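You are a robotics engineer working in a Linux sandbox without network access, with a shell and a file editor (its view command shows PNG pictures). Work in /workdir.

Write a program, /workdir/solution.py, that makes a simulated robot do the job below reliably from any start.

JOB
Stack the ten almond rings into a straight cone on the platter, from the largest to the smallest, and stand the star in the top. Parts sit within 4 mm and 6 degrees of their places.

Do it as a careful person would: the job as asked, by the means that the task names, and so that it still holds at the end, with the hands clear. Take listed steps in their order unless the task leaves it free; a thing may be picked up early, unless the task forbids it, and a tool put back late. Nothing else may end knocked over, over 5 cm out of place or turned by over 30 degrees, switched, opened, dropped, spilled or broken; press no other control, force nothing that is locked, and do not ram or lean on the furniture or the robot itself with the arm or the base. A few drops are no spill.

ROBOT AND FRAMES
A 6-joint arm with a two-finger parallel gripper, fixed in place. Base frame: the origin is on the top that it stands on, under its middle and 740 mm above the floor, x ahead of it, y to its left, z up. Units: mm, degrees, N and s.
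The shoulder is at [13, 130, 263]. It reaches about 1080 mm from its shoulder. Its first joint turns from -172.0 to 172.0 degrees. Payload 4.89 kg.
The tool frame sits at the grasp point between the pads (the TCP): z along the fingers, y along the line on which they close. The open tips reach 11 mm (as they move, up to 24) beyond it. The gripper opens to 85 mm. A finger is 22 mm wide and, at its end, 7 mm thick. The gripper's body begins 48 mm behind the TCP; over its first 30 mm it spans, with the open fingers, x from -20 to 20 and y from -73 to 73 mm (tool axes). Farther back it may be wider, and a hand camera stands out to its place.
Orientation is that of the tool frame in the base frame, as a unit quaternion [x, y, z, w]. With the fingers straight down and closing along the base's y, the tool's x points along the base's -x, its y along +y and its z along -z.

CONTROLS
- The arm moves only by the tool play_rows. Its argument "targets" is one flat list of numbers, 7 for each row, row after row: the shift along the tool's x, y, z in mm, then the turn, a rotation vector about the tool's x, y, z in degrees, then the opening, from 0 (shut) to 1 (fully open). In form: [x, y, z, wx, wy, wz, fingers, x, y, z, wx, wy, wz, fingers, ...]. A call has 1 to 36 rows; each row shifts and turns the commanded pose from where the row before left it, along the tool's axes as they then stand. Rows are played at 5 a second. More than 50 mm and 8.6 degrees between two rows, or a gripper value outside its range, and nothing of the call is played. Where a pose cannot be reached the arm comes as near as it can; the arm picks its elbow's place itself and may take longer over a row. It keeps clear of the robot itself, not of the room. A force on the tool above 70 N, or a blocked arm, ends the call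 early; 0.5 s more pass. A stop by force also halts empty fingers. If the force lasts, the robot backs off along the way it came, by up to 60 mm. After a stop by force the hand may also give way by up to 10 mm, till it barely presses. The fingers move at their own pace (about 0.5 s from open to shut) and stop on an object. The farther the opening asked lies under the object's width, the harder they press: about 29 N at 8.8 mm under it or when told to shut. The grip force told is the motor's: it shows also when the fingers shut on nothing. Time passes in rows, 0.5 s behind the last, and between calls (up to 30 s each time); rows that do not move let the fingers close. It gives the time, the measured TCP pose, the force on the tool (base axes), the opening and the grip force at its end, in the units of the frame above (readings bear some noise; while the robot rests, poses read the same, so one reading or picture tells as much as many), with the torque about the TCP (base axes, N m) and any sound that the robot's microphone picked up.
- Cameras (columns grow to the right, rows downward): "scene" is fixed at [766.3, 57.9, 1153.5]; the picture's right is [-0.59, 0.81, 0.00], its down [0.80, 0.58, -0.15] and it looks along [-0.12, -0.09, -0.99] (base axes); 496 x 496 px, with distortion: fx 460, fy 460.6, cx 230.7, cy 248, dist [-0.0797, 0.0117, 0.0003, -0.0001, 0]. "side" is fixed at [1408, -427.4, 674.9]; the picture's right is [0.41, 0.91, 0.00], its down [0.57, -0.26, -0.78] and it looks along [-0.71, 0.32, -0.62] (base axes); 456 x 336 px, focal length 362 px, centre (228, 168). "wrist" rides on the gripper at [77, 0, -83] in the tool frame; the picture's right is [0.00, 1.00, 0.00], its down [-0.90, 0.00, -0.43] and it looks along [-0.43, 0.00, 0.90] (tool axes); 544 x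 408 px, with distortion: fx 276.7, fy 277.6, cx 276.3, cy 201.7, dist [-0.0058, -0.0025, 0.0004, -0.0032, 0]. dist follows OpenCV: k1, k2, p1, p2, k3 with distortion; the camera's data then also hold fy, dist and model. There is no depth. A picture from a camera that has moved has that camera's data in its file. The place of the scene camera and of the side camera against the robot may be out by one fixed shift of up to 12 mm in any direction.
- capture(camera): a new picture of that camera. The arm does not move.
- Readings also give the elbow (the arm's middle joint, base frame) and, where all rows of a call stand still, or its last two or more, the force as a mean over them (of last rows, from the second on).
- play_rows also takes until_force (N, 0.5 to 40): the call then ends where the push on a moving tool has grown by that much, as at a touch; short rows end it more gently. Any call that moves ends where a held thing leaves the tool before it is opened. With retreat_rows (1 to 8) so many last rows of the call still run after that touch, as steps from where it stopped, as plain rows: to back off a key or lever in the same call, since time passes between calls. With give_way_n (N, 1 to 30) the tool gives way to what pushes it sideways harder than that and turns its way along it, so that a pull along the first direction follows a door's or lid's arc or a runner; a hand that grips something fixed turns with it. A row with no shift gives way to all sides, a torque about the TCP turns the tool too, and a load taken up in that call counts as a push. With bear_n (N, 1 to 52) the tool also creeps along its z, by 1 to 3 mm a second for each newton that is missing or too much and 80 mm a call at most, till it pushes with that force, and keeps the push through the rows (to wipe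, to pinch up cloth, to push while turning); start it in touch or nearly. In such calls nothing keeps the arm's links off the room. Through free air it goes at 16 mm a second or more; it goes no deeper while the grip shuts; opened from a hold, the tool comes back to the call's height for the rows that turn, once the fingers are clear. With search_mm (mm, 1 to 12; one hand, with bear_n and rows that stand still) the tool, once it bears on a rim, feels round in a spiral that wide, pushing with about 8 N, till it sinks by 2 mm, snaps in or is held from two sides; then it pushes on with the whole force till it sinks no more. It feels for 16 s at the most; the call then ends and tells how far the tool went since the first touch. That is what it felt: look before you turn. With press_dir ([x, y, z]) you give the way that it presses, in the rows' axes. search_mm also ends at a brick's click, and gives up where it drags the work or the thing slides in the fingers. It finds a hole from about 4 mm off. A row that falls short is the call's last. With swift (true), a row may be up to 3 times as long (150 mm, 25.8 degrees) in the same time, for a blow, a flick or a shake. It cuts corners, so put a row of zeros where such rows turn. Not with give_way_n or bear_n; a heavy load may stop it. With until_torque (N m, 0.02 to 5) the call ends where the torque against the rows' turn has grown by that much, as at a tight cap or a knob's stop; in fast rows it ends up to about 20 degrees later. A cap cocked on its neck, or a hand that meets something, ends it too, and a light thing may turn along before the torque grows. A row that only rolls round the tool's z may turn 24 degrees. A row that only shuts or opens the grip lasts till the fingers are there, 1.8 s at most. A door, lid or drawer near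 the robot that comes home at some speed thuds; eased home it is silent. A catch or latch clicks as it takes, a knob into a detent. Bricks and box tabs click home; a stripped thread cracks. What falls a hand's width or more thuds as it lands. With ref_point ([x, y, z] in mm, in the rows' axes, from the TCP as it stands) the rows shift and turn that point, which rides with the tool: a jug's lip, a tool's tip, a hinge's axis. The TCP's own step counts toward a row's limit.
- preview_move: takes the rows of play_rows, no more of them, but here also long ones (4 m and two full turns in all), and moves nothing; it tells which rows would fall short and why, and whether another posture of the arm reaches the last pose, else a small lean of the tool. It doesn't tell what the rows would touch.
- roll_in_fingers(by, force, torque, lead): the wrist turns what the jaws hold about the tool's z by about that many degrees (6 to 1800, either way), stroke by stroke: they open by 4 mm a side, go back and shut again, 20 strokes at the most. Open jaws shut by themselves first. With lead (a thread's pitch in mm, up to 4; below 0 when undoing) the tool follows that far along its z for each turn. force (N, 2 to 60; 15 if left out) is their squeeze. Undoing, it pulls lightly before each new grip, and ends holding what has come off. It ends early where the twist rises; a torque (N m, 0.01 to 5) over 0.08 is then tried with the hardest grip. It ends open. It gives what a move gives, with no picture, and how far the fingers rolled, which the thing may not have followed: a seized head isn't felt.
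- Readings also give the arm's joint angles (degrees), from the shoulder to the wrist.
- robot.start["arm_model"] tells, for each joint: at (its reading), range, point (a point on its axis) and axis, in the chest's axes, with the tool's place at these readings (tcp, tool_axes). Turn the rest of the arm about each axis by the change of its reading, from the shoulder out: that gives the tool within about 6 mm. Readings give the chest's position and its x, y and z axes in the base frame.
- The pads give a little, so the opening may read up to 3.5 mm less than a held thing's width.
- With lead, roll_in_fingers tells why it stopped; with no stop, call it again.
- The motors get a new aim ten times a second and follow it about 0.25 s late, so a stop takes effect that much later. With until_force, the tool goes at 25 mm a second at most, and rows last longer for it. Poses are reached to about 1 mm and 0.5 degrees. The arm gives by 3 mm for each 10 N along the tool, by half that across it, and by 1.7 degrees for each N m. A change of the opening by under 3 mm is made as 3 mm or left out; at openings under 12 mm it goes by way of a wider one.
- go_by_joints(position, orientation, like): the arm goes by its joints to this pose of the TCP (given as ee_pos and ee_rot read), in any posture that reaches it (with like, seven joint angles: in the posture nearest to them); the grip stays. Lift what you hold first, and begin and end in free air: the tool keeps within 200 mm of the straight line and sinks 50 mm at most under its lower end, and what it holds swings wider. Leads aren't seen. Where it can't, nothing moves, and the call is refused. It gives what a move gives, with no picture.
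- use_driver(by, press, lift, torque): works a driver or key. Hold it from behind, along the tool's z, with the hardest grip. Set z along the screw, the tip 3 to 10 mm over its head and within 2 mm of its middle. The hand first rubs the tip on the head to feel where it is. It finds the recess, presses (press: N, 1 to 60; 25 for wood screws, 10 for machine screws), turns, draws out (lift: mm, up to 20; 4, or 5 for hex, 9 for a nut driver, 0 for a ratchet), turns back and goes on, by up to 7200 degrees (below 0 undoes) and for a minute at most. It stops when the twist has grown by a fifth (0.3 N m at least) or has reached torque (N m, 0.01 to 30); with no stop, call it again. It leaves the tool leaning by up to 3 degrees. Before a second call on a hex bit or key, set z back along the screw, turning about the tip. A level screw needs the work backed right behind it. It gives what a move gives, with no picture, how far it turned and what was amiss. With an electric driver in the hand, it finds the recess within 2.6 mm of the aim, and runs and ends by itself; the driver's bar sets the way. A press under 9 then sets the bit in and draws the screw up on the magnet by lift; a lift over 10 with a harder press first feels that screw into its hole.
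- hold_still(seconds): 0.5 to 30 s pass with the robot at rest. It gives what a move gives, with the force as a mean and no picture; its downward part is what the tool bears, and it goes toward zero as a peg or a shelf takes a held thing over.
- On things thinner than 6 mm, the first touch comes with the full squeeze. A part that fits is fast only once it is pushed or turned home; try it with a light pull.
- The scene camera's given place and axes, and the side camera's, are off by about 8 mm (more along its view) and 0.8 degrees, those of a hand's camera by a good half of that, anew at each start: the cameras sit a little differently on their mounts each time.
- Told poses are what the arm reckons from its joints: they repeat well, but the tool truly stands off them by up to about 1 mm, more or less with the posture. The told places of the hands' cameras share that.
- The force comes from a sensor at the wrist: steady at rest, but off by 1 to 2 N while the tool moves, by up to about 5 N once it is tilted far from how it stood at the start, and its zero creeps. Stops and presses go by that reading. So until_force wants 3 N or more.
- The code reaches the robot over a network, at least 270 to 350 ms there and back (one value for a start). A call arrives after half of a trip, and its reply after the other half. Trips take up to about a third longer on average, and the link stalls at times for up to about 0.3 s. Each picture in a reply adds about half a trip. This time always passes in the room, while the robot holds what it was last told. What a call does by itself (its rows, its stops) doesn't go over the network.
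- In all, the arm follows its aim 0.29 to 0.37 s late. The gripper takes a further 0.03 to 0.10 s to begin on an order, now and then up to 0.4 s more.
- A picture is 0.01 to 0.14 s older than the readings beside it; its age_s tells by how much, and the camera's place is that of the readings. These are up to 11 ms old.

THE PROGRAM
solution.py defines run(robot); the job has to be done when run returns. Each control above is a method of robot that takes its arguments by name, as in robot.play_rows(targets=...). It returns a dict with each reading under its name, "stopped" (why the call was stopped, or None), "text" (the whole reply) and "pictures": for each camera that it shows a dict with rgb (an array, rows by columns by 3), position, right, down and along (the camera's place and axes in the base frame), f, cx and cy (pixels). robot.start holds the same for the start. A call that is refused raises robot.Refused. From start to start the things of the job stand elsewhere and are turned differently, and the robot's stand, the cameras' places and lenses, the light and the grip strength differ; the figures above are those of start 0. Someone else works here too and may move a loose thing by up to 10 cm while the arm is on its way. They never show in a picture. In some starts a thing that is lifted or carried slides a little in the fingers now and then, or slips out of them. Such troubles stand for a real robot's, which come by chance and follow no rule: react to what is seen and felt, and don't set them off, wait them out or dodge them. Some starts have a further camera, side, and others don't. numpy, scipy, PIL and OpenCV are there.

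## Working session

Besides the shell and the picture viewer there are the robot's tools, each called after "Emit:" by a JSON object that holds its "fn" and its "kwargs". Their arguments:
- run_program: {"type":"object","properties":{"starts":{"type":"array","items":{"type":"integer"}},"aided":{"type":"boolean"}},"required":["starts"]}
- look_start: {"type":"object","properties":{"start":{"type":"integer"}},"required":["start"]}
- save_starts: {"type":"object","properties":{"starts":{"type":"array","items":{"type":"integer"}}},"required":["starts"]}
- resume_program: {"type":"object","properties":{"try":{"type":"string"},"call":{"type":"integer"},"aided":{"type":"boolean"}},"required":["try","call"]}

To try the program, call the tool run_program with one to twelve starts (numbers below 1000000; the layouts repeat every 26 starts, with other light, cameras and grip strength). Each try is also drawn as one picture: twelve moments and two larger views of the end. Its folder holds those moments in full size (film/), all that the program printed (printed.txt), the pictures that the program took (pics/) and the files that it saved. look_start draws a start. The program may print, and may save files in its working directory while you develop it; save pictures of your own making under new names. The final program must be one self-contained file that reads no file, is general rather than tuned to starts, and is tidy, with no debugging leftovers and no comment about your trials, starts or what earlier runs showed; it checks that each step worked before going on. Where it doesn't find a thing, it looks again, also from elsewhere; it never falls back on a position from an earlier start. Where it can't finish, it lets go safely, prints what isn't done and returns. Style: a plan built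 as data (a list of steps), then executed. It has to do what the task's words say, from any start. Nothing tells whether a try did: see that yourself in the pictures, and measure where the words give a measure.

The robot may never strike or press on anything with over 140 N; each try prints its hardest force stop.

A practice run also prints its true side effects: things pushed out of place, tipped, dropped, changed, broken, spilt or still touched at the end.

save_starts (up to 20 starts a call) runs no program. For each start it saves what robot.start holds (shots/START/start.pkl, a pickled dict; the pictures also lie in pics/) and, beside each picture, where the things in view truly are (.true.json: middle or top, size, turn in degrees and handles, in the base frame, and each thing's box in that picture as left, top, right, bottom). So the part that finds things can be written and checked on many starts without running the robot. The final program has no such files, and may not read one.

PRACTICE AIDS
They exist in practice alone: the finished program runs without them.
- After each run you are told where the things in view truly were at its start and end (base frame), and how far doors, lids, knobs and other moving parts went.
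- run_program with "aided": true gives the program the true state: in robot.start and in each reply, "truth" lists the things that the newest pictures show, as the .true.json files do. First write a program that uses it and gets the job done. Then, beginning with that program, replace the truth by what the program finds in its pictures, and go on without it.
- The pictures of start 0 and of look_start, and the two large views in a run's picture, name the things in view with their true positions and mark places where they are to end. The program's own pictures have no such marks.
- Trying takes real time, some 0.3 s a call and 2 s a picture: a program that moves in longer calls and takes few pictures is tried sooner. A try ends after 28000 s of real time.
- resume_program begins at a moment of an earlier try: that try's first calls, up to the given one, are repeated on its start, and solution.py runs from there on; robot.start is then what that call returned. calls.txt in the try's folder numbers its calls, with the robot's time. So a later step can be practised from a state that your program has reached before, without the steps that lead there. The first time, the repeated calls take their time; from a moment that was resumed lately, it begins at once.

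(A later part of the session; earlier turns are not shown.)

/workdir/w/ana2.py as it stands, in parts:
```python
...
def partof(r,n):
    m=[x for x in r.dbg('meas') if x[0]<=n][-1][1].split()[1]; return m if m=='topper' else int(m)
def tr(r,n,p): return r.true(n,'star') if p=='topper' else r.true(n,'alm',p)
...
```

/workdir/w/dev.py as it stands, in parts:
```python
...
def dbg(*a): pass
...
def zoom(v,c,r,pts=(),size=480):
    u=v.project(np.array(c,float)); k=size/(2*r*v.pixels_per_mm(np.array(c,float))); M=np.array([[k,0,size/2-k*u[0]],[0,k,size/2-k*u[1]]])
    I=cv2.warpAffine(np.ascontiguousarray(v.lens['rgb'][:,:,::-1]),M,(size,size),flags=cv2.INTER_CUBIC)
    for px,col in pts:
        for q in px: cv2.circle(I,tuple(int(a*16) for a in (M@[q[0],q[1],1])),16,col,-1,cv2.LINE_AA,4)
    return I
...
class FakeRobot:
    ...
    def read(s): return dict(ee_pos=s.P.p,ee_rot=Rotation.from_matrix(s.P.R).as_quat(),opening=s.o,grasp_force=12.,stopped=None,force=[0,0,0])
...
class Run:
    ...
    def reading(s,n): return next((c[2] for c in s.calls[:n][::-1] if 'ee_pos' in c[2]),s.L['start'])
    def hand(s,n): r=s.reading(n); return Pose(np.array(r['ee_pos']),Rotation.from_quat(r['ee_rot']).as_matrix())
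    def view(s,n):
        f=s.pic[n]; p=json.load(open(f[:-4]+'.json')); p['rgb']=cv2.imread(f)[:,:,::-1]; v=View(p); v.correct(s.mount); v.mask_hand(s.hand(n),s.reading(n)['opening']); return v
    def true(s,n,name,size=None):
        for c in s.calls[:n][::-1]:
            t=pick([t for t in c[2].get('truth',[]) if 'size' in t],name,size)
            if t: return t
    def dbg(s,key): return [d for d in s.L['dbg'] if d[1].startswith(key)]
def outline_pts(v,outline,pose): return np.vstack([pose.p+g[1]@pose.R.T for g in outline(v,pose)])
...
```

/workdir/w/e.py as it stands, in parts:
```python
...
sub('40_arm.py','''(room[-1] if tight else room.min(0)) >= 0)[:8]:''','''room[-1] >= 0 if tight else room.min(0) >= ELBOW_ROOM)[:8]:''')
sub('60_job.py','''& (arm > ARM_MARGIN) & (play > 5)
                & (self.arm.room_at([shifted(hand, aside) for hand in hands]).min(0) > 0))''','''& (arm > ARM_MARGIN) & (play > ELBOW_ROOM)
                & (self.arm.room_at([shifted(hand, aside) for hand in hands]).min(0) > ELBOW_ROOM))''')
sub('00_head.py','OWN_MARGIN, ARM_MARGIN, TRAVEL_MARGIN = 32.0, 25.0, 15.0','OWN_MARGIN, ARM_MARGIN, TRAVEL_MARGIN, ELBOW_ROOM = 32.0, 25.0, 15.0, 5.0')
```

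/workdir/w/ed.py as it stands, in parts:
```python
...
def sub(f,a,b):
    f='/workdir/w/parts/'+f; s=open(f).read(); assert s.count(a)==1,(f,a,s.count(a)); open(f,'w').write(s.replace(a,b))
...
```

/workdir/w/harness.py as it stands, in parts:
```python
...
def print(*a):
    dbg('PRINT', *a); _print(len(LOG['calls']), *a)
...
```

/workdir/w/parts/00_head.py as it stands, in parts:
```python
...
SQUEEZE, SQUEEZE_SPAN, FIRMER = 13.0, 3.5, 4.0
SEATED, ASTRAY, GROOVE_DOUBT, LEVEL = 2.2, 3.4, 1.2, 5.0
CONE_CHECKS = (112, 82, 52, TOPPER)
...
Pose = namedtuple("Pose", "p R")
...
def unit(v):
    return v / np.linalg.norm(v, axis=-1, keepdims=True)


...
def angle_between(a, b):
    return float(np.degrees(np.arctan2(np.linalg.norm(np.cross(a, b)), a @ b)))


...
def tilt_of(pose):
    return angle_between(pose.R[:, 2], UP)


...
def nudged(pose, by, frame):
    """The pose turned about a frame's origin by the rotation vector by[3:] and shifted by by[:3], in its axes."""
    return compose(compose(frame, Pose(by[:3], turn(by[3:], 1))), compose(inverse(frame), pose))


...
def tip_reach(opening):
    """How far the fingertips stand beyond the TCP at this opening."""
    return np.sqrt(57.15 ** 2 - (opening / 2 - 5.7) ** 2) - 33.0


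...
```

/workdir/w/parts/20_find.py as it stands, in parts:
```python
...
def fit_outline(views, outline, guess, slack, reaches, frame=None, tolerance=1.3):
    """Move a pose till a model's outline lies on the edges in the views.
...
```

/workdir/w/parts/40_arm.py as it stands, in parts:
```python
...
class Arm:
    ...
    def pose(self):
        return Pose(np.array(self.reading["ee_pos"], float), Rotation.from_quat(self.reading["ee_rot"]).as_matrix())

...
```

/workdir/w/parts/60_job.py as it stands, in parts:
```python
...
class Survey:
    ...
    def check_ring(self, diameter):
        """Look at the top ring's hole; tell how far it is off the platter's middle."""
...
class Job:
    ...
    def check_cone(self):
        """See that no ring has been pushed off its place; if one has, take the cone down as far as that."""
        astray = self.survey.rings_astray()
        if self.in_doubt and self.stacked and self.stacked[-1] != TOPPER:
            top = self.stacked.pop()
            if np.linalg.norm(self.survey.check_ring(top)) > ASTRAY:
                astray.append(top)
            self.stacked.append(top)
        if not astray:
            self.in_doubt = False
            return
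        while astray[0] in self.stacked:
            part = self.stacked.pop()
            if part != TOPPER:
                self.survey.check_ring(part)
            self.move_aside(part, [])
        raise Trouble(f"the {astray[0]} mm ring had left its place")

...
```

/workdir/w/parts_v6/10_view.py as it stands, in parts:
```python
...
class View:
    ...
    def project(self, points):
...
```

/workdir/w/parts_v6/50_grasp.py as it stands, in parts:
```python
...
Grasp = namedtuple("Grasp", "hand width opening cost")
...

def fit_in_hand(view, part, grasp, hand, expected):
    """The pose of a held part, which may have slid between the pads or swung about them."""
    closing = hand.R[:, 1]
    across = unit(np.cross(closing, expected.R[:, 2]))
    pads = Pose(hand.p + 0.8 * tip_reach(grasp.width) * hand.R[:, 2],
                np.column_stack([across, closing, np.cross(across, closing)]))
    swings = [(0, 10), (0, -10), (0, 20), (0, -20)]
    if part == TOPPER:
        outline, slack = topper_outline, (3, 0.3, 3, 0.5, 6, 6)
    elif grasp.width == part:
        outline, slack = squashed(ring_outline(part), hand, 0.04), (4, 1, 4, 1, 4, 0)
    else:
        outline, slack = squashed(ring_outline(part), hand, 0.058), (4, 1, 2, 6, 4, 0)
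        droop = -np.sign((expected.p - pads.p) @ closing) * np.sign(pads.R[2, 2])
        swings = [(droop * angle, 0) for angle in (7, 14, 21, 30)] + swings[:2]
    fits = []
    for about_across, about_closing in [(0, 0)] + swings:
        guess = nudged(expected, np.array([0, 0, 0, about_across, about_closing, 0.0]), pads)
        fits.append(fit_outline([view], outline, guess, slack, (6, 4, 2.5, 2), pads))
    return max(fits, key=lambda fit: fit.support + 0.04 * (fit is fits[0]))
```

```bash
cd /workdir/w && cat ana.py | head -60; python3 ana2.py is 030 2>&1 | tail -30
```

```text
exec(open('/workdir/w/dev.py').read())
def series(r):
    S={}
    for n,c in enumerate([('s',{},r.L['start'])]+r.calls):
        for t in c[2].get('truth',[]):
            if 'size' in t and t['name'][:3] in('alm','sta','red','lea'):
                S.setdefault((t['name'][:3],int(t['size'][0]) if t['name'][0]=='a' else 0),{})[n]=t
    return S
def moves(r):
    for k,s in series(r).items():
        ns=sorted(s)
        for a,b in zip(ns,ns[1:]):
            d=np.linalg.norm(np.array(s[a]['centre'])-s[b]['centre'])
            near=min(np.linalg.norm(r.hand(n).p-s[a]['centre']) for n in range(a,b+1)) if d>5 else 0
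            if d>5 and near>110: print('  MOVED',k,a,b,s[a]['centre'],s[b]['centre'],'near %.0f'%near)
def holds(r):
    out=[]
    for g in r.dbg('grasp'):
        n=g[0]; m=[x for x in r.dbg('meas') if x[0]<=n][-1][1].split()[1]; nx=[x for x in r.dbg('inhand') if n<x[0]<n+22]
        if m=='topper' or not nx: continue
        gs=[x for x in r.dbg('grip') if n<x[0]<nx[0][0]]; k=nx[0][0]
        t=r.true(k,'alm',int(m)); lean=int(g[1].split()[-2]); e=np.array(t['centre'])-nx[0][2][1][0]
        if t['tilt']>2 or np.linalg.norm(e)>2.5 or (lean>12 and g[1].endswith('15.0')): out.append('%d:%s/l%d F%s>%.1f t%d e%s'%(k,m,lean,gs[-1][1].split()[-1],r.reading(k)['grasp_force'],t['tilt'],e.round()))
    print('  ',' | '.join(out))
if __name__=='__main__':
  for d in sorted(sum([glob.glob('/workdir/runs/%s_start*'%a) for a in sys.argv[1:]],[])):
    r=Run(d); print(d[-12:]); moves(r); holds(r)
030_start109
   142w0 e2 f2 t0/1 s.76 | 132w20 e2 f1 t1/1 s.80 | 122w0 e1 f2 t0/1 s.76 | 112w1 e1 f1 t0/0 s.79 | 102w1 e1 f3 t0/1 s.76 | 92w0 e1 f2 t1/2 s.65 | 82w0 e1 f3 t1/2 s.83 | 72a0 e0 f1 t0/0 s.86 | 62a1 e0 f1 t1/1 s.92 | 52a1 e1 f1 t2/2 s.93 | topa0 e1 f1 t1/1 s.90
    crown [505.5 -101.6 126.0] t0.0 [505.2 -100.6 126.0] t0.1 true [505.0, -101.0, 159.0] 0 fit [ 505.14 -100.57  158.98] -0.4
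030_start112
   142w1 e2 f1 t0/1 s.67 | 132w0 e1 f1 t1/1 s.72 | 122w1 e2 f1 t0/0 s.85 | 112w1 e0 f1 t1/2 s.83 | 102w1 e2 f2 t1/1 s.85 | 92w0 e1 f1 t1/1 s.71 | 82w1 e1 f1 t0/1 s.85 | 72a5 e2 f0 t0/0 s.85 | 62a0 e1 f4 t0/2 s.82 | 52a15 e2 f3 t1/1 s.89 | topa0 e1 f1 t1/0 s.95
    crown [577.4 -101.3 126.0] t0.0 [577.8 -101.9 126.4] t0.2 true [577.0, -102.0, 159.0] 0 fit [ 577.76 -102.    159.42] 0.1
030_start114
   142w0 e1 f2 t1/2 s.60 | 132w1 e1 f1 t0/1 s.60 | 122w0 e1 f1 t0/1 s.71 | 112w1 e0 f2 t0/2 s.79 | 102w0 e3 f2 t4/4 s.77 | 92w0 e1 f1 t0/1 s.79 | 82w1 e1 f2 t0/1 s.72 | 72a10 e2 f1 t0/0 s.91 | 62a0 e1 f2 t0/0 s.92 | 52a5 e1 f2 t0/1 s.90 | topa48 e1 f2 t1/9 s.66
    crown [570.4 -31.8 126.0] t0.0 [571.3 -28.9 126.0] t0.3 true [572.0, -29.0, 159.0] 0 fit [571.15 -28.82 158.99] 3.0
030_start123
   142w0 e2 f2 t0/1 s.69 | 132w0 e0 f0 t0/1 s.66 | 122w0 e0 f1 t1/1 s.72 | 112w1 e0 f1 t1/1 s.83 | 102w0 e1 f2 t0/1 s.77 | 92w0 e1 f2 t0/2 s.75 | 82w0 e2 f2 t0/1 s.79 | 72a5 e0 f1 t1/1 s.81 | 62a4 e1 f1 t1/0 s.91 | 52a9 e1 f1 t2/1 s.93 | topa0 e1 f1 t1/1 s.90
    crown [597.2 -86.3 126.0] t0.0 [597.9 -86.3 126.5] t0.1 true [598.0, -86.0, 159.0] 0 fit [597.86 -86.22 159.51] 0.4
030_start124
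   142w0 e1 f2 t0/1 s.70 | 132w0 e1 f2 t1/1 s.62 | 122w0 e1 f0 t1/1 s.79 | 112w1 e1 f1 t0/0 s.76 | 102w0 e0 f1 t0/1 s.77 | 92w0 e1 f1 t0/1 s.79 | 82w0 e1 f2 t0/1 s.85 | 72a3 e1 f1 t1/1 s.78 | 62a0 e1 f1 t1/1 s.84 | 52a10 e1 f3 t0/2 s.58 | topa0 e0 f1 t1/1 s.97
    crown [488.5 -42.8 126.0] t0.0 [488.9 -42.8 125.4] t0.2 true [489.0, -43.0, 159.0] 0 fit [488.8  -42.81 158.36] -0.4
/030_start90
   142w0 e1 f2 t0/1 s.78 | 132w1 e1 f2 t1/0 s.78 | 122w1 e1 f1 t0/1 s.78 | 112w0 e1 f1 t0/2 s.72 | 102w2 e2 f1 t1/2 s.73 | 92w1 e1 f2 t1/1 s.82 | 82w1 e1 f1 t1/1 s.84 | 72a4 e1 f1 t2/1 s.88 | 62a1 e1 f2 t1/1 s.92 | 52a1 e1 f2 t1/1 s.92 | topa43 e1 f2 t3/1 s.77
    crown [599.1 -1.2 126.0] t0.0 [598.6 -0.82 125.7] t0.3 true [598.0, -2.0, 159.0] 0 fit [598.64  -0.96 158.72] 1.8
```

```bash
cd /workdir/w && python3 ana2.py i 019 020 021 022 023 024 025 026 029 030 2>&1 | grep -o '_start[0-9]*\|top[^|]*' | paste -sd' ' | sed 's/_start/\n/g' | cut -c1-150; ls ../runs | cut -c1-3 | uniq -c | tail -20
```

```text
109 topa0 e1 f2 t0/1 s.93 
220 
90 
142 
220 topa43 e1 f3 t2/1 s.62 
76 topa0 e0 f1 t0/0 s.93 
87 topa30 e1 f1 t1/1 s.85 
90 
78 
80 topa48 e2 f1 t4/5 s.83 
81 topa0 e1 f1 t0/1 s.98 
85 topa0 e1 f2 t1/0 s.96 
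100 topa0 e1 f1 t0/1 s.00  topa39 e3 f1 t0/1 s.98 
101 topa0 e1 f1 t0/1 s.93 
104 topa0 e1 f1 t1/1 s.00 
98 topa0 e1 f1 t1/1 s.95 
103 topa0 e0 f3 t0/4 s.91 
82 
84 topa48 e3 f3 t1/1 s.72  topa0 e1 f1 t1/1 s.00 
105 topa38 e1 f1 t2/3 s.74 
106 topa48 e1 f1 t0/1 s.81 
107 topa0 e0 f1 t0/3 s.89 
108 topa0 e1 f1 t0/1 s.97 
110 topa49 e1 f1 t1/2 s.74 
90 topa43 e1 f1 t1/1 s.77 
111 topa0 e1 f1 t0/1 s.00 
113 topa30 e1 f1 t1/2 s.79 
116 topa43 e1 f3 t1/0 s.67 
121 topa0 e2 f3 t1/2 s.94 
128 topa0 e2 f2 t2/2 s.90 
90 
109 topa0 e1 f1 t1/1 s.90 
112 topa0 e1 f1 t1/0 s.95 
114 topa48 e1 f2 t1/9 s.66 
123 topa0 e1 f1 t1/1 s.90 
124 topa0 e0 f1 t1/1 s.97 
90 topa43 e1 f2 t3/1 s.77
      1 010
      1 011
      3 012
      1 013
      8 014
      1 015
      1 016
      6 017
      6 018
      3 020
      1 021
      4 022
      4 023
      4 024
      3 025
      6 026
      1 027
      1 028
      6 029
      6 030
```

```bash
cd /workdir/w && cat dev.py; ls ../runs/030_start114/pics | tail -22
```

```text
import sys,glob,pickle,json,os,time
sys.path.insert(0,'/workdir/w')
from mont import *
def dbg(*a): pass
for f in sorted(glob.glob('/workdir/w/parts/*.py')): exec(compile(open(f).read(),f,'exec'))
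np.set_printoptions(precision=2,suppress=True,linewidth=170)
def truth(s):
    T={}
    for c in ['scene','side','wrist']:
        for x in json.load(open(f'/workdir/shots/{s}/pics/000_{c}.true.json'))['things']:
            if 'size' in x: T[(x['name'],tuple(x['centre']),x['size'][0])]=x
    return list(T.values())
def pick(T,n,size=None):
    r=[t for t in T if t['name'].startswith(n) and (size is None or t['size'][0]==size)]
    return r[0] if r else None
STARTS=sorted(int(os.path.basename(os.path.dirname(f))) for f in glob.glob('/workdir/shots/*/start.pkl'))
def load_views(path):
    L=pickle.load(open(path,'rb')); V={}
    A=heading(np.arange(0,360,4.)); Tn=heading(np.arange(0,360,4.)+90)
    for tag,pic,p,q,o,_ in L['pics']:
        v=View(pic); v.mask_hand(Pose(np.array(p),Rotation.from_quat(q).as_matrix()),o); V.setdefault(tag,[]).append(v)
    c=pick(L['things'],'red')['centre']; x=np.array([0,0,0,0,0,0,c[0],c[1],12.4])
    for reach in (12,8,4,3,3):
        tr=[trace(v,v.red,x[6:9]+89.3*A,Tn,-A,reach,0.05,ridge=5) for v in V['platter']]
        def res(x):
            for v in V['platter']: v.correct(x[:6])
            return np.concatenate([softened(misses(t,x[6:9]+89.3*A)) for t in tr])
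        x=least_squares(res,x).x
    for vs in V.values():
        for v in vs: v.correct(x[:6])
    return L,V,x
def zoom(v,c,r,pts=(),size=480):
    u=v.project(np.array(c,float)); k=size/(2*r*v.pixels_per_mm(np.array(c,float))); M=np.array([[k,0,size/2-k*u[0]],[0,k,size/2-k*u[1]]])
    I=cv2.warpAffine(np.ascontiguousarray(v.lens['rgb'][:,:,::-1]),M,(size,size),flags=cv2.INTER_CUBIC)
    for px,col in pts:
        for q in px: cv2.circle(I,tuple(int(a*16) for a in (M@[q[0],q[1],1])),16,col,-1,cv2.LINE_AA,4)
    return I
def load_log(path):
    L=pickle.load(open(path,'rb')); V={}; TT={}
    for tag,pic,p,q,o,tr in L['pics']:
        v=View(pic); v.mask_hand(Pose(np.array(p),Rotation.from_quat(q).as_matrix()),o); V.setdefault(tag,[]).append(v)
        for t in (tr or []):
            if 'size' in t: TT[(t['name'],tuple(t['centre']),t['size'][0])]=t
    for t in L['things']:
        if 'size' in t: TT[(t['name'],tuple(t['centre']),t['size'][0])]=t
    return list(TT.values()),V
def drawn(v,groups=()):
    I=np.ascontiguousarray(np.asarray(v.lens['rgb'])[:,:,::-1]).copy()
    for c in cv2.findContours((v.clear<.5).astype(np.uint8),cv2.RETR_LIST,cv2.CHAIN_APPROX_NONE)[0]: cv2.polylines(I,[c],True,(255,0,255))
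    for pts,col in groups:
        for q in v.project(np.array(pts,float)):
            if abs(q).max()<2000: cv2.circle(I,tuple(int(a*16) for a in q),20,col,-1,cv2.LINE_AA,4)
    return I
def true_room(T,room):
    pl=at_height(pick(T,'red')['centre'],0); room.platter=Pose(pl,np.eye(3)); room.floor=32.
    L=pick(T,'lea')
    if L: room.card=Pose(at_height(L['centre'],0),turn(UP,L['yaw']))
    room.table=true_table(pl,L['yaw'])
    for D in DIAMETERS:
        t=pick(T,'alm',D)
        if t: room.parts[D]=Pose(at_height(t['centre'],10.5),np.eye(3))
    room.parts[TOPPER]=true_topper(pick(T,'star'))
def true_table(pl,yaw):
    R=turn(UP,45*round(yaw/45)); u,w,_=pl@R; wr=round((-w-135-285)/50)*50+285
    return Pose(R@[u,-wr,0],R)
def true_topper(t):
    R=turn(UP,t['yaw'])@turn([1,0,0],t['tilt']) if t['tilt']!=83 else turn(UP,135)@turn([1,0,0],83)@turn(UP,80); return Pose(np.array(t['centre'])-33*R[:,2],R)
class FakeRobot:
    Refused=ValueError
    def __init__(s,p=(450,100,400)):
        s.P=Pose(np.array(p,float),hand_axes(0)); s.o=85.; s.start=s.read(); s.rows=0
    def read(s): return dict(ee_pos=s.P.p,ee_rot=Rotation.from_matrix(s.P.R).as_quat(),opening=s.o,grasp_force=12.,stopped=None,force=[0,0,0])
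    def play_rows(s,targets,**k):
        for r in np.reshape(targets,(-1,7)):
            assert np.linalg.norm(r[:3])<=50 and np.linalg.norm(r[3:6])<=8.6,r
            s.P=compose(s.P,Pose(r[:3],turn(r[3:6],1))); s.o=r[6]*85; s.rows+=1
        return s.read()
CARDS={0:(368,-348,133),12:(500,267,41)}
def layout(l):
    T={}
    for s in (l+26,l):
        if s in STARTS:
            for t in truth(s): T[(t['name'],t['size'][0])]=t
    T=list(T.values())
    if not pick(T,'lea'):
        pl=np.array(pick(T,'red')['centre']); x,y,yaw=CARDS.get(l,(pl[0]-185,pl[1]-185,135))
        T.append(dict(name='leaflet',centre=[x,y,133],yaw=yaw,size=[420]))
    return T
class Run:
    def __init__(s,d):
        s.d=d if os.path.isdir(d) else sorted(glob.glob('/workdir/runs/*_start%s'%d))[-1]; s.L=pickle.load(open(s.d+'/log.pkl','rb')); s.calls=s.L['calls']
        caps=[k+1 for k,c in enumerate(s.calls) if c[0]=='capture']
        fs=[f for f in sorted(glob.glob(s.d+'/pics/*.png'),key=lambda f:int(os.path.basename(f).split('_')[0])) if not os.path.basename(f).startswith('000')]
        s.pic=dict(zip(caps,[f for f in fs if f.endswith('wrist.png')][-len(caps):]))
        cal=[d for d in s.L['dbg'] if d[1].startswith('cal')]
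        s.mount=np.array(cal[-1][1].split('[')[1].split(']')[0].split(),float) if cal else np.zeros(6)
        m=[d for d in s.L['dbg'] if d[1].startswith('mount')]
        if m: s.mount=m[-1][2][1][0]; s.platter=Pose(*m[-1][2][2])
    def reading(s,n): return next((c[2] for c in s.calls[:n][::-1] if 'ee_pos' in c[2]),s.L['start'])
    def hand(s,n): r=s.reading(n); return Pose(np.array(r['ee_pos']),Rotation.from_quat(r['ee_rot']).as_matrix())
    def view(s,n):
        f=s.pic[n]; p=json.load(open(f[:-4]+'.json')); p['rgb']=cv2.imread(f)[:,:,::-1]; v=View(p); v.correct(s.mount); v.mask_hand(s.hand(n),s.reading(n)['opening']); return v
    def true(s,n,name,size=None):
        for c in s.calls[:n][::-1]:
            t=pick([t for t in c[2].get('truth',[]) if 'size' in t],name,size)
            if t: return t
    def dbg(s,key): return [d for d in s.L['dbg'] if d[1].startswith(key)]
def outline_pts(v,outline,pose): return np.vstack([pose.p+g[1]@pose.R.T for g in outline(v,pose)])
def exact_mount(r):
    if r.dbg('mount'): return r
    d=r.dbg('cal')[-1]; ns=[n for n in sorted(r.pic) if n<=d[0]][-6:]; vs=[r.view(n) for n in ns]
    for v in vs: v.correct(r.mount)
    c=np.array(d[1].split('[')[2].split(']')[0].split(),float)
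    r.mount,r.platter,_=calibrate(vs,Pose(c,np.eye(3)),band_outline); return r
def gained(rgb,g):
    lin=(np.asarray(rgb,np.float32)/255)**2.2*g
    return np.clip(255*lin**(1/2.2)+0.5,0,255).astype(np.uint8)
def gview(r,n,g):
    f=r.pic[n]; p=json.load(open(f[:-4]+'.json')); p['rgb']=gained(cv2.imread(f)[:,:,::-1],g); v=View(p); v.correct(r.mount); v.mask_hand(r.hand(n),r.reading(n)['opening']); return v
315_wrist.json
315_wrist.png
322_wrist.json
322_wrist.png
324_wrist.json
324_wrist.png
326_wrist.json
326_wrist.png
335_wrist.json
335_wrist.png
338_wrist.json
338_wrist.png
340_wrist.json
340_wrist.png
342_wrist.json
342_wrist.png
344_wrist.json
344_wrist.png
346_wrist.json
346_wrist.png
348_wrist.json
348_wrist.png
```

```bash
cd /workdir/w && cat > t70.py <<'E'
exec(open('/workdir/w/dev.py').read())
tiles=[]
for name in sys.argv[1:]:
    r=Run(name); d=r.dbg('inhand')[-1]; n=d[0]; v=r.view(n); E=Pose(*d[2][1]); F=Pose(*d[2][2]); hand=r.hand(n)
    closing=hand.R[:,1]; across=unit(np.cross(closing,E.R[:,2]))
    pads=Pose(hand.p+0.8*tip_reach(34)*hand.R[:,2],np.column_stack([across,closing,np.cross(across,closing)]))
    t=r.true(n,'star'); print(name,d[1],t['centre'],t['tilt'])
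    for a in (0,10,-10,20,-20):
        g=nudged(E,np.array([0,0,0,0,a,0.]),pads); f=fit_outline([v],topper_outline,g,(3,.3,3,.5,6,6),(6,4,2.5,2),pads)
        print('  ',a,'s%.2f seen %.2f tilt %.1f'%(f.support,f.seen,tilt_of(f.pose)),f.pose.p-E.p, f.pose.p+33*f.pose.R[:,2]-t['centre'])
    tiles.append(zoom(v,E.p+25*E.R[:,2],45,[(v.project(outline_pts(v,topper_outline,E)),(0,255,0)),(v.project(outline_pts(v,topper_outline,F)),(255,0,0))],500))
cv2.imwrite('/workdir/w/o.png',np.hstack(tiles))
E
python3 t70.py 114 116 110
```

```text
114 inhand [526.2 71.6 175.5] t0.2 <[525.2 67.1 177.1] t9.1 s0.66 v0.67> [527.0, 71.0, 209.0] 1
   0 s0.59 seen 0.73 tilt 1.0 [-0.29 -0.2  -0.24] [-1.17 -0.13 -0.7 ]
   10 s0.65 seen 0.71 tilt 0.3 [-0.44 -0.84 -0.3 ] [-1.15 -0.28 -0.75]
   -10 s0.57 seen 0.69 tilt 8.6 [0.92 4.83 0.39] [-1.03  0.67 -0.43]
   20 s0.66 seen 0.67 tilt 9.1 [-1.   -4.53  1.57] [-0.79  1.25  0.7 ]
   -20 s0.63 seen 0.70 tilt 8.5 [0.87 4.21 0.36] [-1.24  0.14 -0.45]
116 inhand [515.0 -75.6 174.9] t0.2 <[514.5 -76.0 176.8] t0.3 s0.67 v0.69> [515.0, -76.0, 207.0] 1
   0 s0.67 seen 0.69 tilt 0.3 [-0.5  -0.44  1.89] [-0.62  0.03  2.77]
   10 s0.67 seen 0.69 tilt 0.3 [-0.51 -0.38  1.89] [-0.62  0.02  2.77]
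   -10 s0.56 seen 0.69 tilt 7.4 [-2.31 -1.84  2.05] [0.95 1.41 2.65]
   20 s0.54 seen 0.71 tilt 16.3 [3.23 2.79 2.98] [-3.87 -2.7   2.53]
   -20 s0.47 seen 0.65 tilt 17.3 [-4.39 -3.12  2.86] [3.61 3.04 2.25]
110 inhand [455.7 69.6 174.2] t0.2 <[455.3 69.7 172.6] t1.6 s0.74 v0.68> [456.0, 69.0, 206.0] 1
   0 s0.74 seen 0.68 tilt 1.6 [-0.37  0.13 -1.6 ] [-0.97 -0.16 -0.46]
   10 s0.65 seen 0.65 tilt 4.2 [-1.19 -2.25 -0.56] [-0.69  0.59  0.5 ]
   -10 s0.50 seen 0.70 tilt 15.8 [ 2.65  7.76 -0.14] [-0.56 -0.16 -0.23]
   20 s0.66 seen 0.66 tilt 4.5 [-1.23 -2.44 -0.54] [-0.69  0.59  0.51]
   -20 s0.52 seen 0.70 tilt 16.1 [ 2.64  7.93 -0.13] [-0.59 -0.17 -0.27]
```

View /workdir/w/o.png

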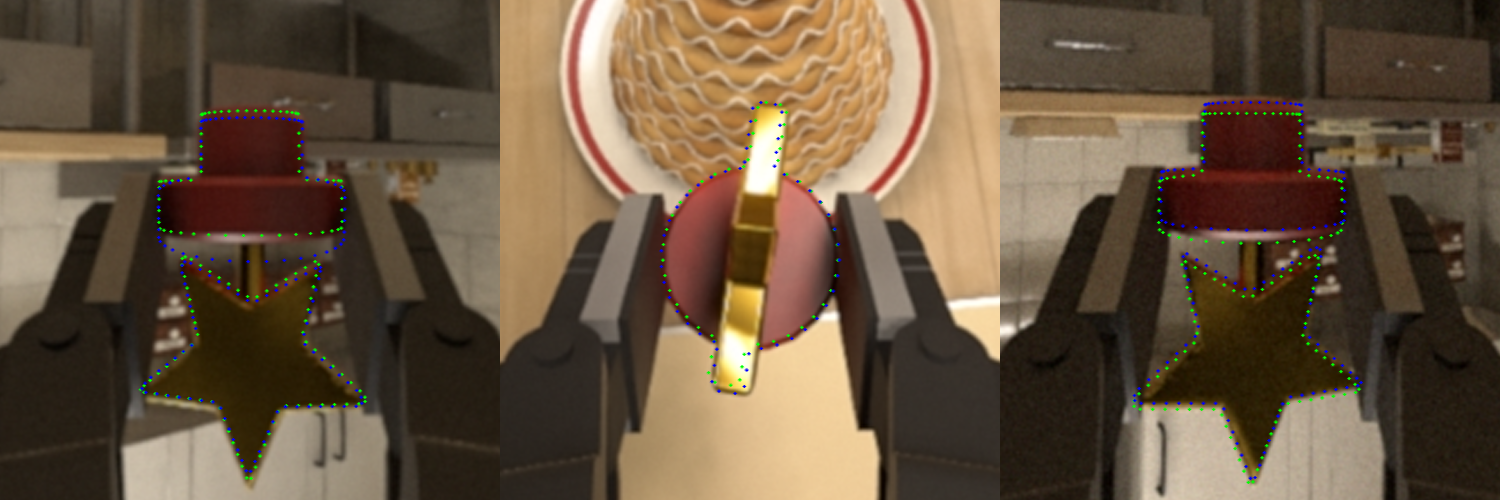

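```bash
cd /workdir/w && cat > t71.py <<'E'
exec(open('/workdir/w/ana2.py').read().split("if __name__")[0])
src=open('/workdir/w/parts/50_grasp.py').read(); src=src[src.index('def fit_in_hand'):].replace("return max(fits, key=lambda fit: fit.support + 0.04 * (fit is fits[0]))","return fits")
exec(src)
out=[]
for d in sorted(sum([glob.glob('/workdir/runs/%s_start*'%a) for a in sys.argv[2:]],[])):
    try: r=Run(d)
    except Exception: continue
    for x in r.dbg('inhand'):
        n=x[0]
        try:
            p=partof(r,n); t=tr(r,n,p); E=Pose(*x[2][1]); g=[y for y in r.dbg('grasp') if y[0]<n][-1][1].split()
            fits=fit_in_hand(r.view(n),p,Grasp(None,float(g[-1]),0,0),r.hand(n),E)
        except Exception as e: continue
        c=lambda P:P.p+33*P.R[:,2]*(p=='topper')
        out.append(dict(run=d[-12:],n=n,p=p,tt=t['tilt'],e=np.linalg.norm(t['centre']-c(E)),fits=[(f.support,tilt_of(f.pose),angle_between(f.pose.R[:,2],E.R[:,2]),np.linalg.norm((c(f.pose)-t['centre'])[:2]),np.linalg.norm((f.pose.p-E.p)*[1,1,.6])) for f in fits]))
pickle.dump(out,open(sys.argv[1],'wb')); print(len(out))
E
(python3 t71.py ih1.pkl 017 018 020 021 022 023 &  python3 t71.py ih2.pkl 024 025 026 029 030; wait) 2>&1 | tail -3
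cat > t72.py <<'E'
import pickle,numpy as np
D=pickle.load(open('ih1.pkl','rb'))+pickle.load(open('ih2.pkl','rb'))
for nm,key in [('cur',lambda k,f:f[0]+.04*(k==0))]+[('pen%g'%a,lambda k,f,a=a:f[0]-a*f[2]) for a in (.003,.005,.008,.012)]+[('both%g'%a,lambda k,f,a=a:f[0]-a*f[2]+.04*(k==0)) for a in (.004,.008)]:
    bad=[];es=[]
    for d in D:
        k=max(range(len(d['fits'])),key=lambda k:key(k,d['fits'][k])); f=d['fits'][k]
        if f[0]<.5: continue
        es.append(f[3])
        if abs(f[1]-d['tt'])>3.5: bad.append('%s:%s t%d/%.0f'%(d['run'][-7:].strip('_start'),d['p'],d['tt'],f[1]))
    print(nm,len(es),'mean err %.2f'%np.mean(es),bad)
print([(d['p'],d['tt']) for d in D if d['tt']>4])
E
python3 t72.py
```

```text
215
299
cur 508 mean err 1.17 ['73:topper t1/6', '103:topper t0/4', '114:topper t1/9']
pen0.003 508 mean err 1.16 ['73:topper t1/6', '103:topper t0/4']
pen0.005 508 mean err 1.16 ['73:topper t1/6', '103:topper t0/4']
pen0.008 508 mean err 1.16 ['73:topper t1/6', '103:topper t0/4']
pen0.012 508 mean err 1.16 ['73:topper t1/6', '103:topper t0/4']
both0.004 508 mean err 1.17 ['73:topper t1/6', '103:topper t0/4']
both0.008 508 mean err 1.17 ['73:topper t1/6', '103:topper t0/4']
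[(142, 5), (132, 7), (132, 7), (132, 7), (132, 5), (52, 7)]
```

```bash
cd /workdir/w && python3 - <<'E'
exec(open('ed.py').read())
sub('50_grasp.py',"return max(fits, key=lambda fit: fit.support + 0.04 * (fit is fits[0]))","return max(fits, key=lambda fit: fit.support - 0.004 * angle_between(fit.pose.R[:, 2], expected.R[:, 2]))")
sub('00_head.py',"SEATED, ASTRAY, GROOVE_DOUBT, LEVEL = 2.2, 3.4, 1.2, 5.0","SEATED, NUDGED, ASTRAY, GROOVE_DOUBT, LEVEL = 2.2, 2.8, 3.4, 1.2, 5.0")
sub('60_job.py',"if np.linalg.norm(self.survey.check_ring(top)) > ASTRAY:","if np.linalg.norm(self.survey.check_ring(top)) > NUDGED:")
E
cat ed.py | head -20; grep -n "NUDGED\|0.004" parts/*.py
python3 - <<'E'
exec(open('/workdir/w/dev.py').read())
r=Run('114')
for n in (245,246,247,249,253,254,257,303): print(n,r.calls[n-1][0],r.reading(n)['grasp_force'],r.true(n,'alm',52))
print([t for t in r.calls[-1][2].get('truth',[]) if t['name'][0]=='a'][:3])
print(r.calls[245][2]['text'][:1500])
E
ls /workdir/*.md /workdir/w/*.md /workdir/w/*.txt 2>/dev/null
```

```text
import re
def sub(f,a,b):
    f='/workdir/w/parts/'+f; s=open(f).read(); assert s.count(a)==1,(f,a,s.count(a)); open(f,'w').write(s.replace(a,b))
def redef(f,name,new,indent=''):
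    """replace the def/class of that name (up to the next thing at the same indent)"""
    f='/workdir/w/parts/'+f; s=open(f).read()
    m=re.search(r'^%s(def|class) %s\b.*?\n(?=\n+(?: {0,%d}\S)|\Z)'%(indent,name,len(indent)),s,re.S|re.M); assert m,name
    end=m.end()
    if not new:
        while end<len(s) and s[end]=='\n': end+=1
    open(f,'w').write(s[:m.start()]+new.lstrip('\n')+s[end:])
def remeth(f,name,new): redef(f,name,new,'    ')
parts/00_head.py:53:SEATED, NUDGED, ASTRAY, GROOVE_DOUBT, LEVEL = 2.2, 2.8, 3.4, 1.2, 5.0
parts/50_grasp.py:104:    return max(fits, key=lambda fit: fit.support - 0.004 * angle_between(fit.pose.R[:, 2], expected.R[:, 2]))
parts/60_job.py:466:            if np.linalg.norm(self.survey.check_ring(top)) > NUDGED:
245 play_rows 0.0 {'name': 'almond ring', 'centre': [315.0, 205.0, 10.0], 'size': [52.0, 52.0, 13.0], 'yaw': 105.0, 'tilt': 0, 'foot_top_z': [4.0, 17.0]}
246 play_rows 14.0 {'name': 'almond ring', 'centre': [315.0, 205.0, 10.0], 'size': [52.0, 52.0, 13.0], 'yaw': 105.0, 'tilt': 0, 'foot_top_z': [4.0, 17.0]}
247 play_rows 13.1 {'name': 'almond ring', 'centre': [315.0, 205.0, 66.0], 'size': [52.0, 52.0, 13.0], 'yaw': 105.0, 'tilt': 0, 'foot_top_z': [59.0, 72.0]}
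249 capture 13.2 {'name': 'almond ring', 'centre': [481.0, 51.0, 179.0], 'size': [52.0, 52.0, 13.0], 'yaw': 135.0, 'tilt': 0, 'foot_top_z': [173.0, 186.0]}
253 play_rows 13.3 {'name': 'almond ring', 'centre': [571.0, -32.0, 131.0], 'size': [52.0, 52.0, 13.0], 'yaw': 135.0, 'tilt': 0, 'foot_top_z': [125.0, 138.0]}
254 play_rows 0.1 {'name': 'almond ring', 'centre': [571.0, -32.0, 131.0], 'size': [52.0, 52.0, 13.0], 'yaw': 135.0, 'tilt': 0, 'foot_top_z': [125.0, 138.0]}
257 capture 0.1 {'name': 'almond ring', 'centre': [571.0, -32.0, 131.0], 'size': [52.0, 52.0, 13.0], 'yaw': 135.0, 'tilt': 0, 'foot_top_z': [125.0, 138.0]}
303 capture 0.0 {'name': 'almond ring', 'centre': [572.0, -29.0, 131.0], 'size': [52.0, 52.0, 13.0], 'yaw': 135.0, 'tilt': 0, 'foot_top_z': [125.0, 138.0]}
[{'name': 'almond ring', 'centre': [571.0, -32.0, 14.0], 'size': [142.0, 142.0, 13.0], 'yaw': 150.0, 'tilt': 0, 'foot_top_z': [8.0, 21.0]}, {'name': 'almond ring', 'centre': [572.0, -32.0, 27.0], 'size': [132.0, 132.0, 13.0], 'yaw': 94.0, 'tilt': 0, 'foot_top_z': [21.0, 34.0]}, {'name': 'almond ring', 'centre': [572.0, -32.0, 40.0], 'size': [122.0, 122.0, 13.0], 'yaw': 20.0, 'tilt': 0, 'foot_top_z': [34.0, 47.0]}]
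t: 480.2
ee_pos: [316.5, 205.1, 28.4]
ee_rot: [-0.13, 0.991, -0.007, -0.042]
force: [0.3, -0.1, 0.6]
mean force: [0.03, -0.38, 1.51]
moment: [0.02, 0.03, -0.01]
opening: 48.8
grasp_force: 14.0
joint angles: [14.7, 19.9, 0.0, 148.9, 163.9, 90.2, -0.2]
elbow: [197.8, 44.1, 663.0]
joints allow a turn about the tool's z of: [170.0, -170.0]
chest position: [0.0, -0.1, 262.9]
chest axes: [[1.0, 0.0, 0.0], [0.0, 1.0, 0.0], [0.0, 0.0, 1.0]]
/workdir/w/a1.txt
/workdir/w/a2.txt
```

```bash
cd /workdir && ls -d runs/*_start82; for d in runs/*_start82; do echo == $d; cat $d/printed.txt | head -30; done; d=$(ls -d runs/*_start82 | tail -1); grep -n "meas\|grip\|check\|PRINT\|grasp" $d/dbg.txt | cut -d: -f2- | awk '{printf "%s | ", substr($0,1,70)} END {print ""}' | cut -c1-6000
```

```text
runs/025_start82
== runs/025_start82
0 SABOTAGE {142: 5.0, 72: 5.0, 'topper': 3.6845571934430286}
191 check that the cone is straight: the 142 mm ring had left its place
232 stack the 132 mm ring: a finger came down on something
379 check that the cone is straight: the 132 mm ring had left its place
439 stack the 132 mm ring: the ring is not on the cone
496 stack the 132 mm ring: the ring is not on the cone
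557 stack the 132 mm ring: the ring is not on the cone
614 stack the 132 mm ring: the ring is not on the cone
695 stack the 132 mm ring: the ring is not on the cone
752 stack the 132 mm ring: the ring is not on the cone
811 stack the 132 mm ring: the ring is not on the cone
814 Not done: stack the 132 mm ring; stack the 122 mm ring; stack the 112 mm ring; check that the cone is straight; stack the 102 mm ring; stack the 92 mm ring; stack the 82 mm ring; check that the cone is straight; stack the 72 mm ring; stack the 62 mm ring; stack the 52 mm ring; check that the cone is straight; stand the star in the top; check that the cone is straight; take the hand clear
0 PRINT SABOTAGE {142: 5.0, 72: 5.0, 'topper': 3.6845571934430286} | 31 meas 142 <[400.9 -724.1 10.2] t0.4 s0.93 v1.00> | 34 grasp [456.1 -692.2 29.8] 0 15.0 | 37 grip 2.3 14.3 4.8 | 39 grip 4.1 14.3 12.1 | 50 check <[405.0 -368.8 14.5] t0.0 s1.00 v1.00> 4.4 | 52 meas 132 <[390.9 -28.9 10.9] t0.3 s0.94 v1.00> | 55 grasp [420.2 21.9 30.4] 0 15.0 | 58 grip 2.3 15.0 7.7 | 60 grip 3.5 15.0 12.4 | 71 check <[403.5 -372.0 27.5] t0.0 s1.00 v1.00> 1.0 | 73 meas 122 <[563.5 -166.5 10.9] t0.2 s0.94 v1.00> | 76 grasp [577.4 -114.7 30.2] 0 15.0 | 79 grip 2.3 15.0 11.0 | 90 check <[402.4 -373.0 40.5] t0.0 s1.00 v1.00> 0.7 | 92 meas 112 <[390.7 -567.2 10.9] t0.4 s0.93 v1.00> | 95 grasp [425.1 -532.8 30.3] 1 15.0 | 98 grip 2.3 15.7 9.3 | 100 grip 3.1 15.7 12.2 | 111 check <[403.4 -372.5 53.5] t0.0 s1.00 v1.00> 0.6 | 125 check <[403.3 -372.0 53.5] t0.0 s1.00 v1.00> 0.7 | 127 grasp [437.6 -337.7 73.4] 0 15.0 | 130 grip 2.3 15.7 10.0 | 140 check <[402.2 -373.0 40.5] t0.0 s1.00 v1.00> 0.7 | 142 grasp [440.1 -335.2 60.4] 0 15.0 | 145 grip 2.3 15.0 8.9 | 147 grip 3.2 15.0 12.1 | 157 check <[403.1 -372.0 27.5] t0.0 s1.00 v1.00> 0.9 | 159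 grasp [418.5 -428.5 47.4] 0 15.0 | 162 grip 2.3 22.8 1.9 | 164 grip 4.3 13.3 7.8 | 166 grip 5.2 13.3 10.8 | 176 check <[405.2 -368.8 14.5] t0.0 s1.00 v1.00> 4.5 | 178 grasp [405.0 -432.3 34.4] 0 15.0 | 181 grip 2.3 14.3 5.2 | 183 grip 4.0 14.0 9.9 | 191 PRINT check that the cone is straight: the 142 mm ring had left it | 202 meas 142 <[391.0 -568.3 10.5] t0.3 s0.90 v1.00> | 204 meas 142 <[391.2 -568.1 10.3] t0.7 s0.93 v1.00> | 207 grasp [408.2 -507.0 30.3] 0 15.0 | 210 grip 2.3 14.7 8.0 | 212 grip 3.4 14.7 12.3 | 223 check <[401.7 -373.3 14.5] t0.0 s1.00 v1.00> 1.1 | 225 meas 132 <[563.9 -168.5 6.2] t3.9 s0.93 v1.00> | 228 grasp [577.5 -224.6 29.7] 1 15.0 | 232 PRINT stack the 132 mm ring: a finger came down on something | 243 meas 132 <[536.1 -156.5 10.2] t0.2 s0.78 v0.98> | 251 check <[401.8 -373.2 14.5] t0.0 s1.00 v1.00> 1.1 | 253 meas 132 <[536.1 -156.6 6.2] t4.0 s0.96 v1.00> | 256 grasp [549.6 -100.4 31.9] 1 15.0 | 259 grip 2.3 14.7 5.9 | 261 grip 3.9 14.3 12.4 | 272 check <[403.9 -371.2 27.5] t0.0 s0.60 v1.00> 2.1 | 274 meas 122 <[391.4 -29.2 11.0] t0.1 s0.93 v1.00> | 277 grasp [418.3 17.2 30.6] 0 15.0 | 280 grip 2.3 14.0 3.5 | 282 grip 4.3 14.0 10.5 | 293 check <[403.3 -373.2 40.5] t0.0 s0.68 v1.00> 0.4 | 295 meas 112 <[401.0 -725.2 10.9] t0.2 s0.92 v1.00> | 298 grasp [414.1 -678.3 30.3] 0 15.0 | 301 grip 2.3 15.0 8.5 | 303 grip 3.3 14.7 12.0 | 314 check <[404.8 -372.7 53.5] t0.0 s0.98 v1.00> 2.0 | 328 check <[404.8 -372.4 53.5] t0.0 s1.00 v1.00> 1.9 | 330 grasp [439.2 -338.3 73.4] 0 15.0 | 333 grip 2.3 15.0 8.3 | 335 grip 3.3 14.7 12.3 | 345 check <[403.3 -372.9 40.5] t0.0 s0.66 v1.00> 0.4 | 347 grasp [417.2 -424.6 60.4] 0 15.0 | 350 grip 2.3 15.7 8.7 | 352 grip 3.3 15.0 12.7 | 362 check <[403.9 -370.8 27.5] t0.0 s0.60 v1.00> 2.4 | 364 grasp [419.4 -314.4 47.4]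 0 15.0 | 367 grip 2.3 13.3 3.0 | 369 grip 4.3 13.3 8.0 | 371 grip 5.1 13.3 11.1 | 379 PRINT check that the cone is straight: the 132 mm ring had left it | 390 meas 132 <[567.7 -160.1 10.0] t0.7 s0.79 v1.00> | 398 check <[401.7 -373.5 14.5] t0.0 s1.00 v1.00> 1.5 | 400 meas 132 <[567.9 -159.7 10.1] t3.7 s0.91 v1.00> | 403 grasp [625.3 -174.4 27.9] 4 15.0 | 406 grip 2.3 13.3 0.2 | 408 grip 4.3 13.6 9.6 | 419 check <[403.4 -375.2 27.5] t0.0 s1.00 v1.00> 2.5 | 421 grasp [444.7 -416.5 47.4] 0 15.0 | 424 grip 2.3 13.3 2.6 | 426 grip 4.3 12.9 9.1 | 428 grip 5.0 12.2 10.9 | 439 check <[405.1 -372.6 27.5] t0.0 s0.58 v1.00> 2.1 | 439 PRINT stack the 132 mm ring: the ring is not on the cone | 442 check <[405.0 -372.5 27.5] t0.0 s0.57 v1.00> 2.1 | 452 meas 132 <[406.0 -373.3 26.4] t1.8 s0.81 v0.32> | 454 grasp [435.3 -423.3 47.9] 2 15.0 | 457 grip 2.3 14.3 7.6 | 459 grip 3.5 14.3 11.5 | 475 check <[401.9 -373.8 14.5] t0.0 s1.00 v1.00> 1.5 | 477 meas 132 <[567.1 -169.1 2.4] t5.0 s0.94 v1.00> | 480 grasp [615.2 -196.5 29.7] 5 15.0 | 483 grip 2.3 14.3 5.0 | 485 grip 4.1 13.6 14.3 | 496 check <[403.3 -376.3 27.5] t0.0 s0.56 v1.00> 3.4 | 496 PRINT stack the 132 mm ring: the ring is not on the cone | 499 check <[403.3 -376.3 27.5] t0.0 s0.56 v1.00> 3.4 | 509 meas 132 <[404.2 -377.3 26.7] t1.3 s0.77 v0.31> | 511 grasp [419.4 -433.3 47.8] 1 15.0 | 514 grip 2.3 13.3 0.8 | 516 grip 4.3 13.3 7.8 | 518 grip 5.2 13.3 11.7 | 534 check <[401.9 -373.9 14.5] t0.0 s1.00 v1.00> 1.5 | 536 meas 132 <[565.6 -169.9 4.2] t5.0 s0.93 v1.00> | 539 grasp [615.9 -199.5 27.8] 4 15.0 | 542 grip 2.3 13.6 2.1 | 544 grip 4.3 12.9 7.3 | 546 grip 5.2 12.9 10.5 | 557 check <[403.1 -376.3 27.5] t0.0 s0.54 v1.00> 3.5 | 557 PRINT stack the 132 mm ring: the ring is not on the cone | 560 check <[403.1 -376.6 27.5] t0.0 s0.54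 v1.00> 3.5 | 570 meas 132 <[404.5 -378.6 26.9] t1.2 s0.77 v0.31> | 572 grasp [419.8 -434.8 47.8] 1 15.0 | 575 grip 2.3 14.3 6.8 | 577 grip 3.7 14.0 13.0 | 593 check <[401.8 -373.7 14.5] t0.0 s1.00 v1.00> 1.4 | 595 meas 132 <[566.0 -171.8 4.8] t4.7 s0.92 v1.00> | 598 grasp [539.2 -221.8 28.5] 5 15.0 | 601 grip 2.3 14.3 5.4 | 603 grip 4.0 14.3 13.2 | 614 check <[401.1 -374.9 27.5] t0.0 s0.58 v1.00> 2.7 | 614 PRINT stack the 132 mm ring: the ring is not on the cone | 617 check <[401.3 -374.7 27.5] t0.0 s0.58 v1.00> 2.7 | 627 meas 132 <[400.4 -375.7 27.2] t1.5 s0.81 v0.33> | 629 grasp [415.5 -431.7 48.6] 1 15.0 | 632 grip 2.3 13.6 3.9 | 634 grip 4.3 13.3 9.5 | 636 grip 4.9 12.9 9.7 | 652 check <[401.7 -373.9 14.5] t0.0 s1.00 v1.00> 1.7 | 654 meas 132 <[568.2 -171.7 4.4] t4.6 s0.93 v1.00> | 657 grasp [541.0 -222.1 27.6] 4 15.0 | 660 grip 2.3 13.6 3.0 | 662 grip 4.3 13.3 7.4 | 664 grip 5.2 13.3 11.1 | 675 check <[399.9 -375.1 27.5] t0.0 s0.61 v1.00> 3.6 | 677 grasp [358.4 -416.3 47.4] 0 15.0 | 680 grip 2.3 13.3 1.2 | 682 grip 4.3 12.9 7.6 | 684 grip 5.2 12.9 11.7 | 695 check <[403.0 -373.5 27.5] t0.0 s0.58 v1.00> 0.7 | 695 PRINT stack the 132 mm ring: the ring is not on the cone | 698 check <[402.8 -373.5 27.5] t0.0 s0.57 v1.00> 0.7 | 708 meas 132 <[
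```

```bash
cd /workdir && for d in runs/0{17,18,2?,30}_start*; do grep -H " check <" $d/dbg.txt | awk -F' s' '{s=substr($2,1,4)+0; if (s<0.9) print $0}' | head -3 | sed 's/runs.//; s/.dbg.txt//' | cut -c1-90; done; cd w; python3 - <<'E'
exec(open('/workdir/w/dev.py').read())
r=Run('82')
for n in range(159,173):
    c=r.calls[n-1]; t=c[1].get('targets',[0]*7)
    print(n,c[0],len(t)//7,'%.1f'%(t[-1]*85),c[2].get('t'),c[2].get('opening'),c[2].get('grasp_force'),c[2].get('force'),c[2].get('stopped'))
tiles=[]
for n,p in ((52,[390.9,-28.9,10]),(157,[403,-372,27]),(225,[563.9,-168.5,10]),(272,[403,-372,27])):
    tiles.append(zoom(r.view(n),p,90,size=400))
cv2.imwrite('/workdir/w/o.png',np.hstack(tiles))
E
```

```text
017_start70:249 check <[498.4 -26.3 131.5] t0.0 s0.70 v1.00> 1.0
024_start100:318 check <[469.0 -44.1 105.5] t0.0 s0.32 v1.00> 4.3
024_start104:169 check <[533.3 -132.0 40.5] t0.0 s0.50 v1.00> 2.6
024_start98:144 check <[487.8 -40.3 53.5] t0.0 s0.39 v1.00> 2.9
025_start103:119 check <[528.3 -60.7 53.5] t0.0 s0.82 v1.00> 4.2
025_start103:133 check <[528.2 -60.7 53.5] t0.0 s0.86 v1.00> 4.2
025_start82:272 check <[403.9 -371.2 27.5] t0.0 s0.60 v1.00> 2.1
025_start82:293 check <[403.3 -373.2 40.5] t0.0 s0.68 v1.00> 0.4
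025_start82:345 check <[403.3 -372.9 40.5] t0.0 s0.66 v1.00> 0.4
026_start107:275 check <[526.0 -7.2 131.5] t0.0 s0.88 v1.00> 1.2
026_start90:201 check <[599.4 -3.6 105.5] t0.0 s0.41 v1.00> 1.7
026_start90:233 check <[599.0 -3.6 105.5] t0.0 s0.43 v1.00> 1.7
026_start90:302 check <[600.1 -0.76 105.5] t0.0 s0.69 v1.00> 1.9
029_start111:245 check <[504.4 -32.2 131.5] t0.0 s0.82 v1.00> 1.1
029_start116:259 check <[599.4 -2.6 131.5] t0.0 s0.88 v1.00> 0.5
029_start90:304 check <[599.8 -1.2 118.5] t0.0 s0.77 v1.00> 1.3
029_start90:325 check <[599.5 -2.7 131.5] t0.0 s0.67 v1.00> 1.1
029_start90:339 check <[599.4 -2.8 131.5] t0.0 s0.60 v1.00> 1.3
159 play_rows 11 27.0 307.9 27.3 0.0 [0.0, 0.8, 0.4] None
160 play_rows 1 27.0 309.0 27.3 0.0 [-0.3, 0.3, 0.3] None
161 play_rows 18 27.0 313.5 27.3 0.1 [0.2, -0.1, 1.3] None
162 play_rows 1 12.7 315.7 22.8 1.9 [0.0, 0.0, 1.0] None
163 play_rows 1 27.0 317.0 27.3 0.2 [0.0, -0.1, 1.1] None
164 play_rows 1 10.7 318.4 13.3 7.8 [0.0, -0.1, 0.7] None
165 play_rows 1 27.0 319.7 27.6 0.0 [-0.2, -0.4, 0.8] None
166 play_rows 1 9.8 321.6 13.3 10.8 [-0.3, -0.4, 0.5] None
167 play_rows 5 9.8 323.6 13.3 10.9 [-0.5, 0.0, -1.2] None
168 play_rows 11 9.8 326.9 13.3 10.5 [0.0, -1.0, 0.2] None
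169 play_rows 2 9.8 328.3 13.3 10.5 [0.2, -0.2, -0.5] None
170 play_rows 17 9.8 332.0 13.3 10.4 [0.2, -0.5, 0.6] stopped in row 14: the force on the tool changed by as much as was asked; the commanded pose now lies on the row's line, as far along as the tool got
171 play_rows 1 9.8 333.2 13.3 10.9 [0.6, 0.1, -1.0] None
172 play_rows 7 9.8 334.9 13.3 11.1 [0.7, -0.2, 0.4] stopped in row 4: the force on the tool changed by as much as was asked; the commanded pose now lies on the row's line, as far along as the tool gotgrep: runs/027_start90/dbg.txt: No such file or directory
```

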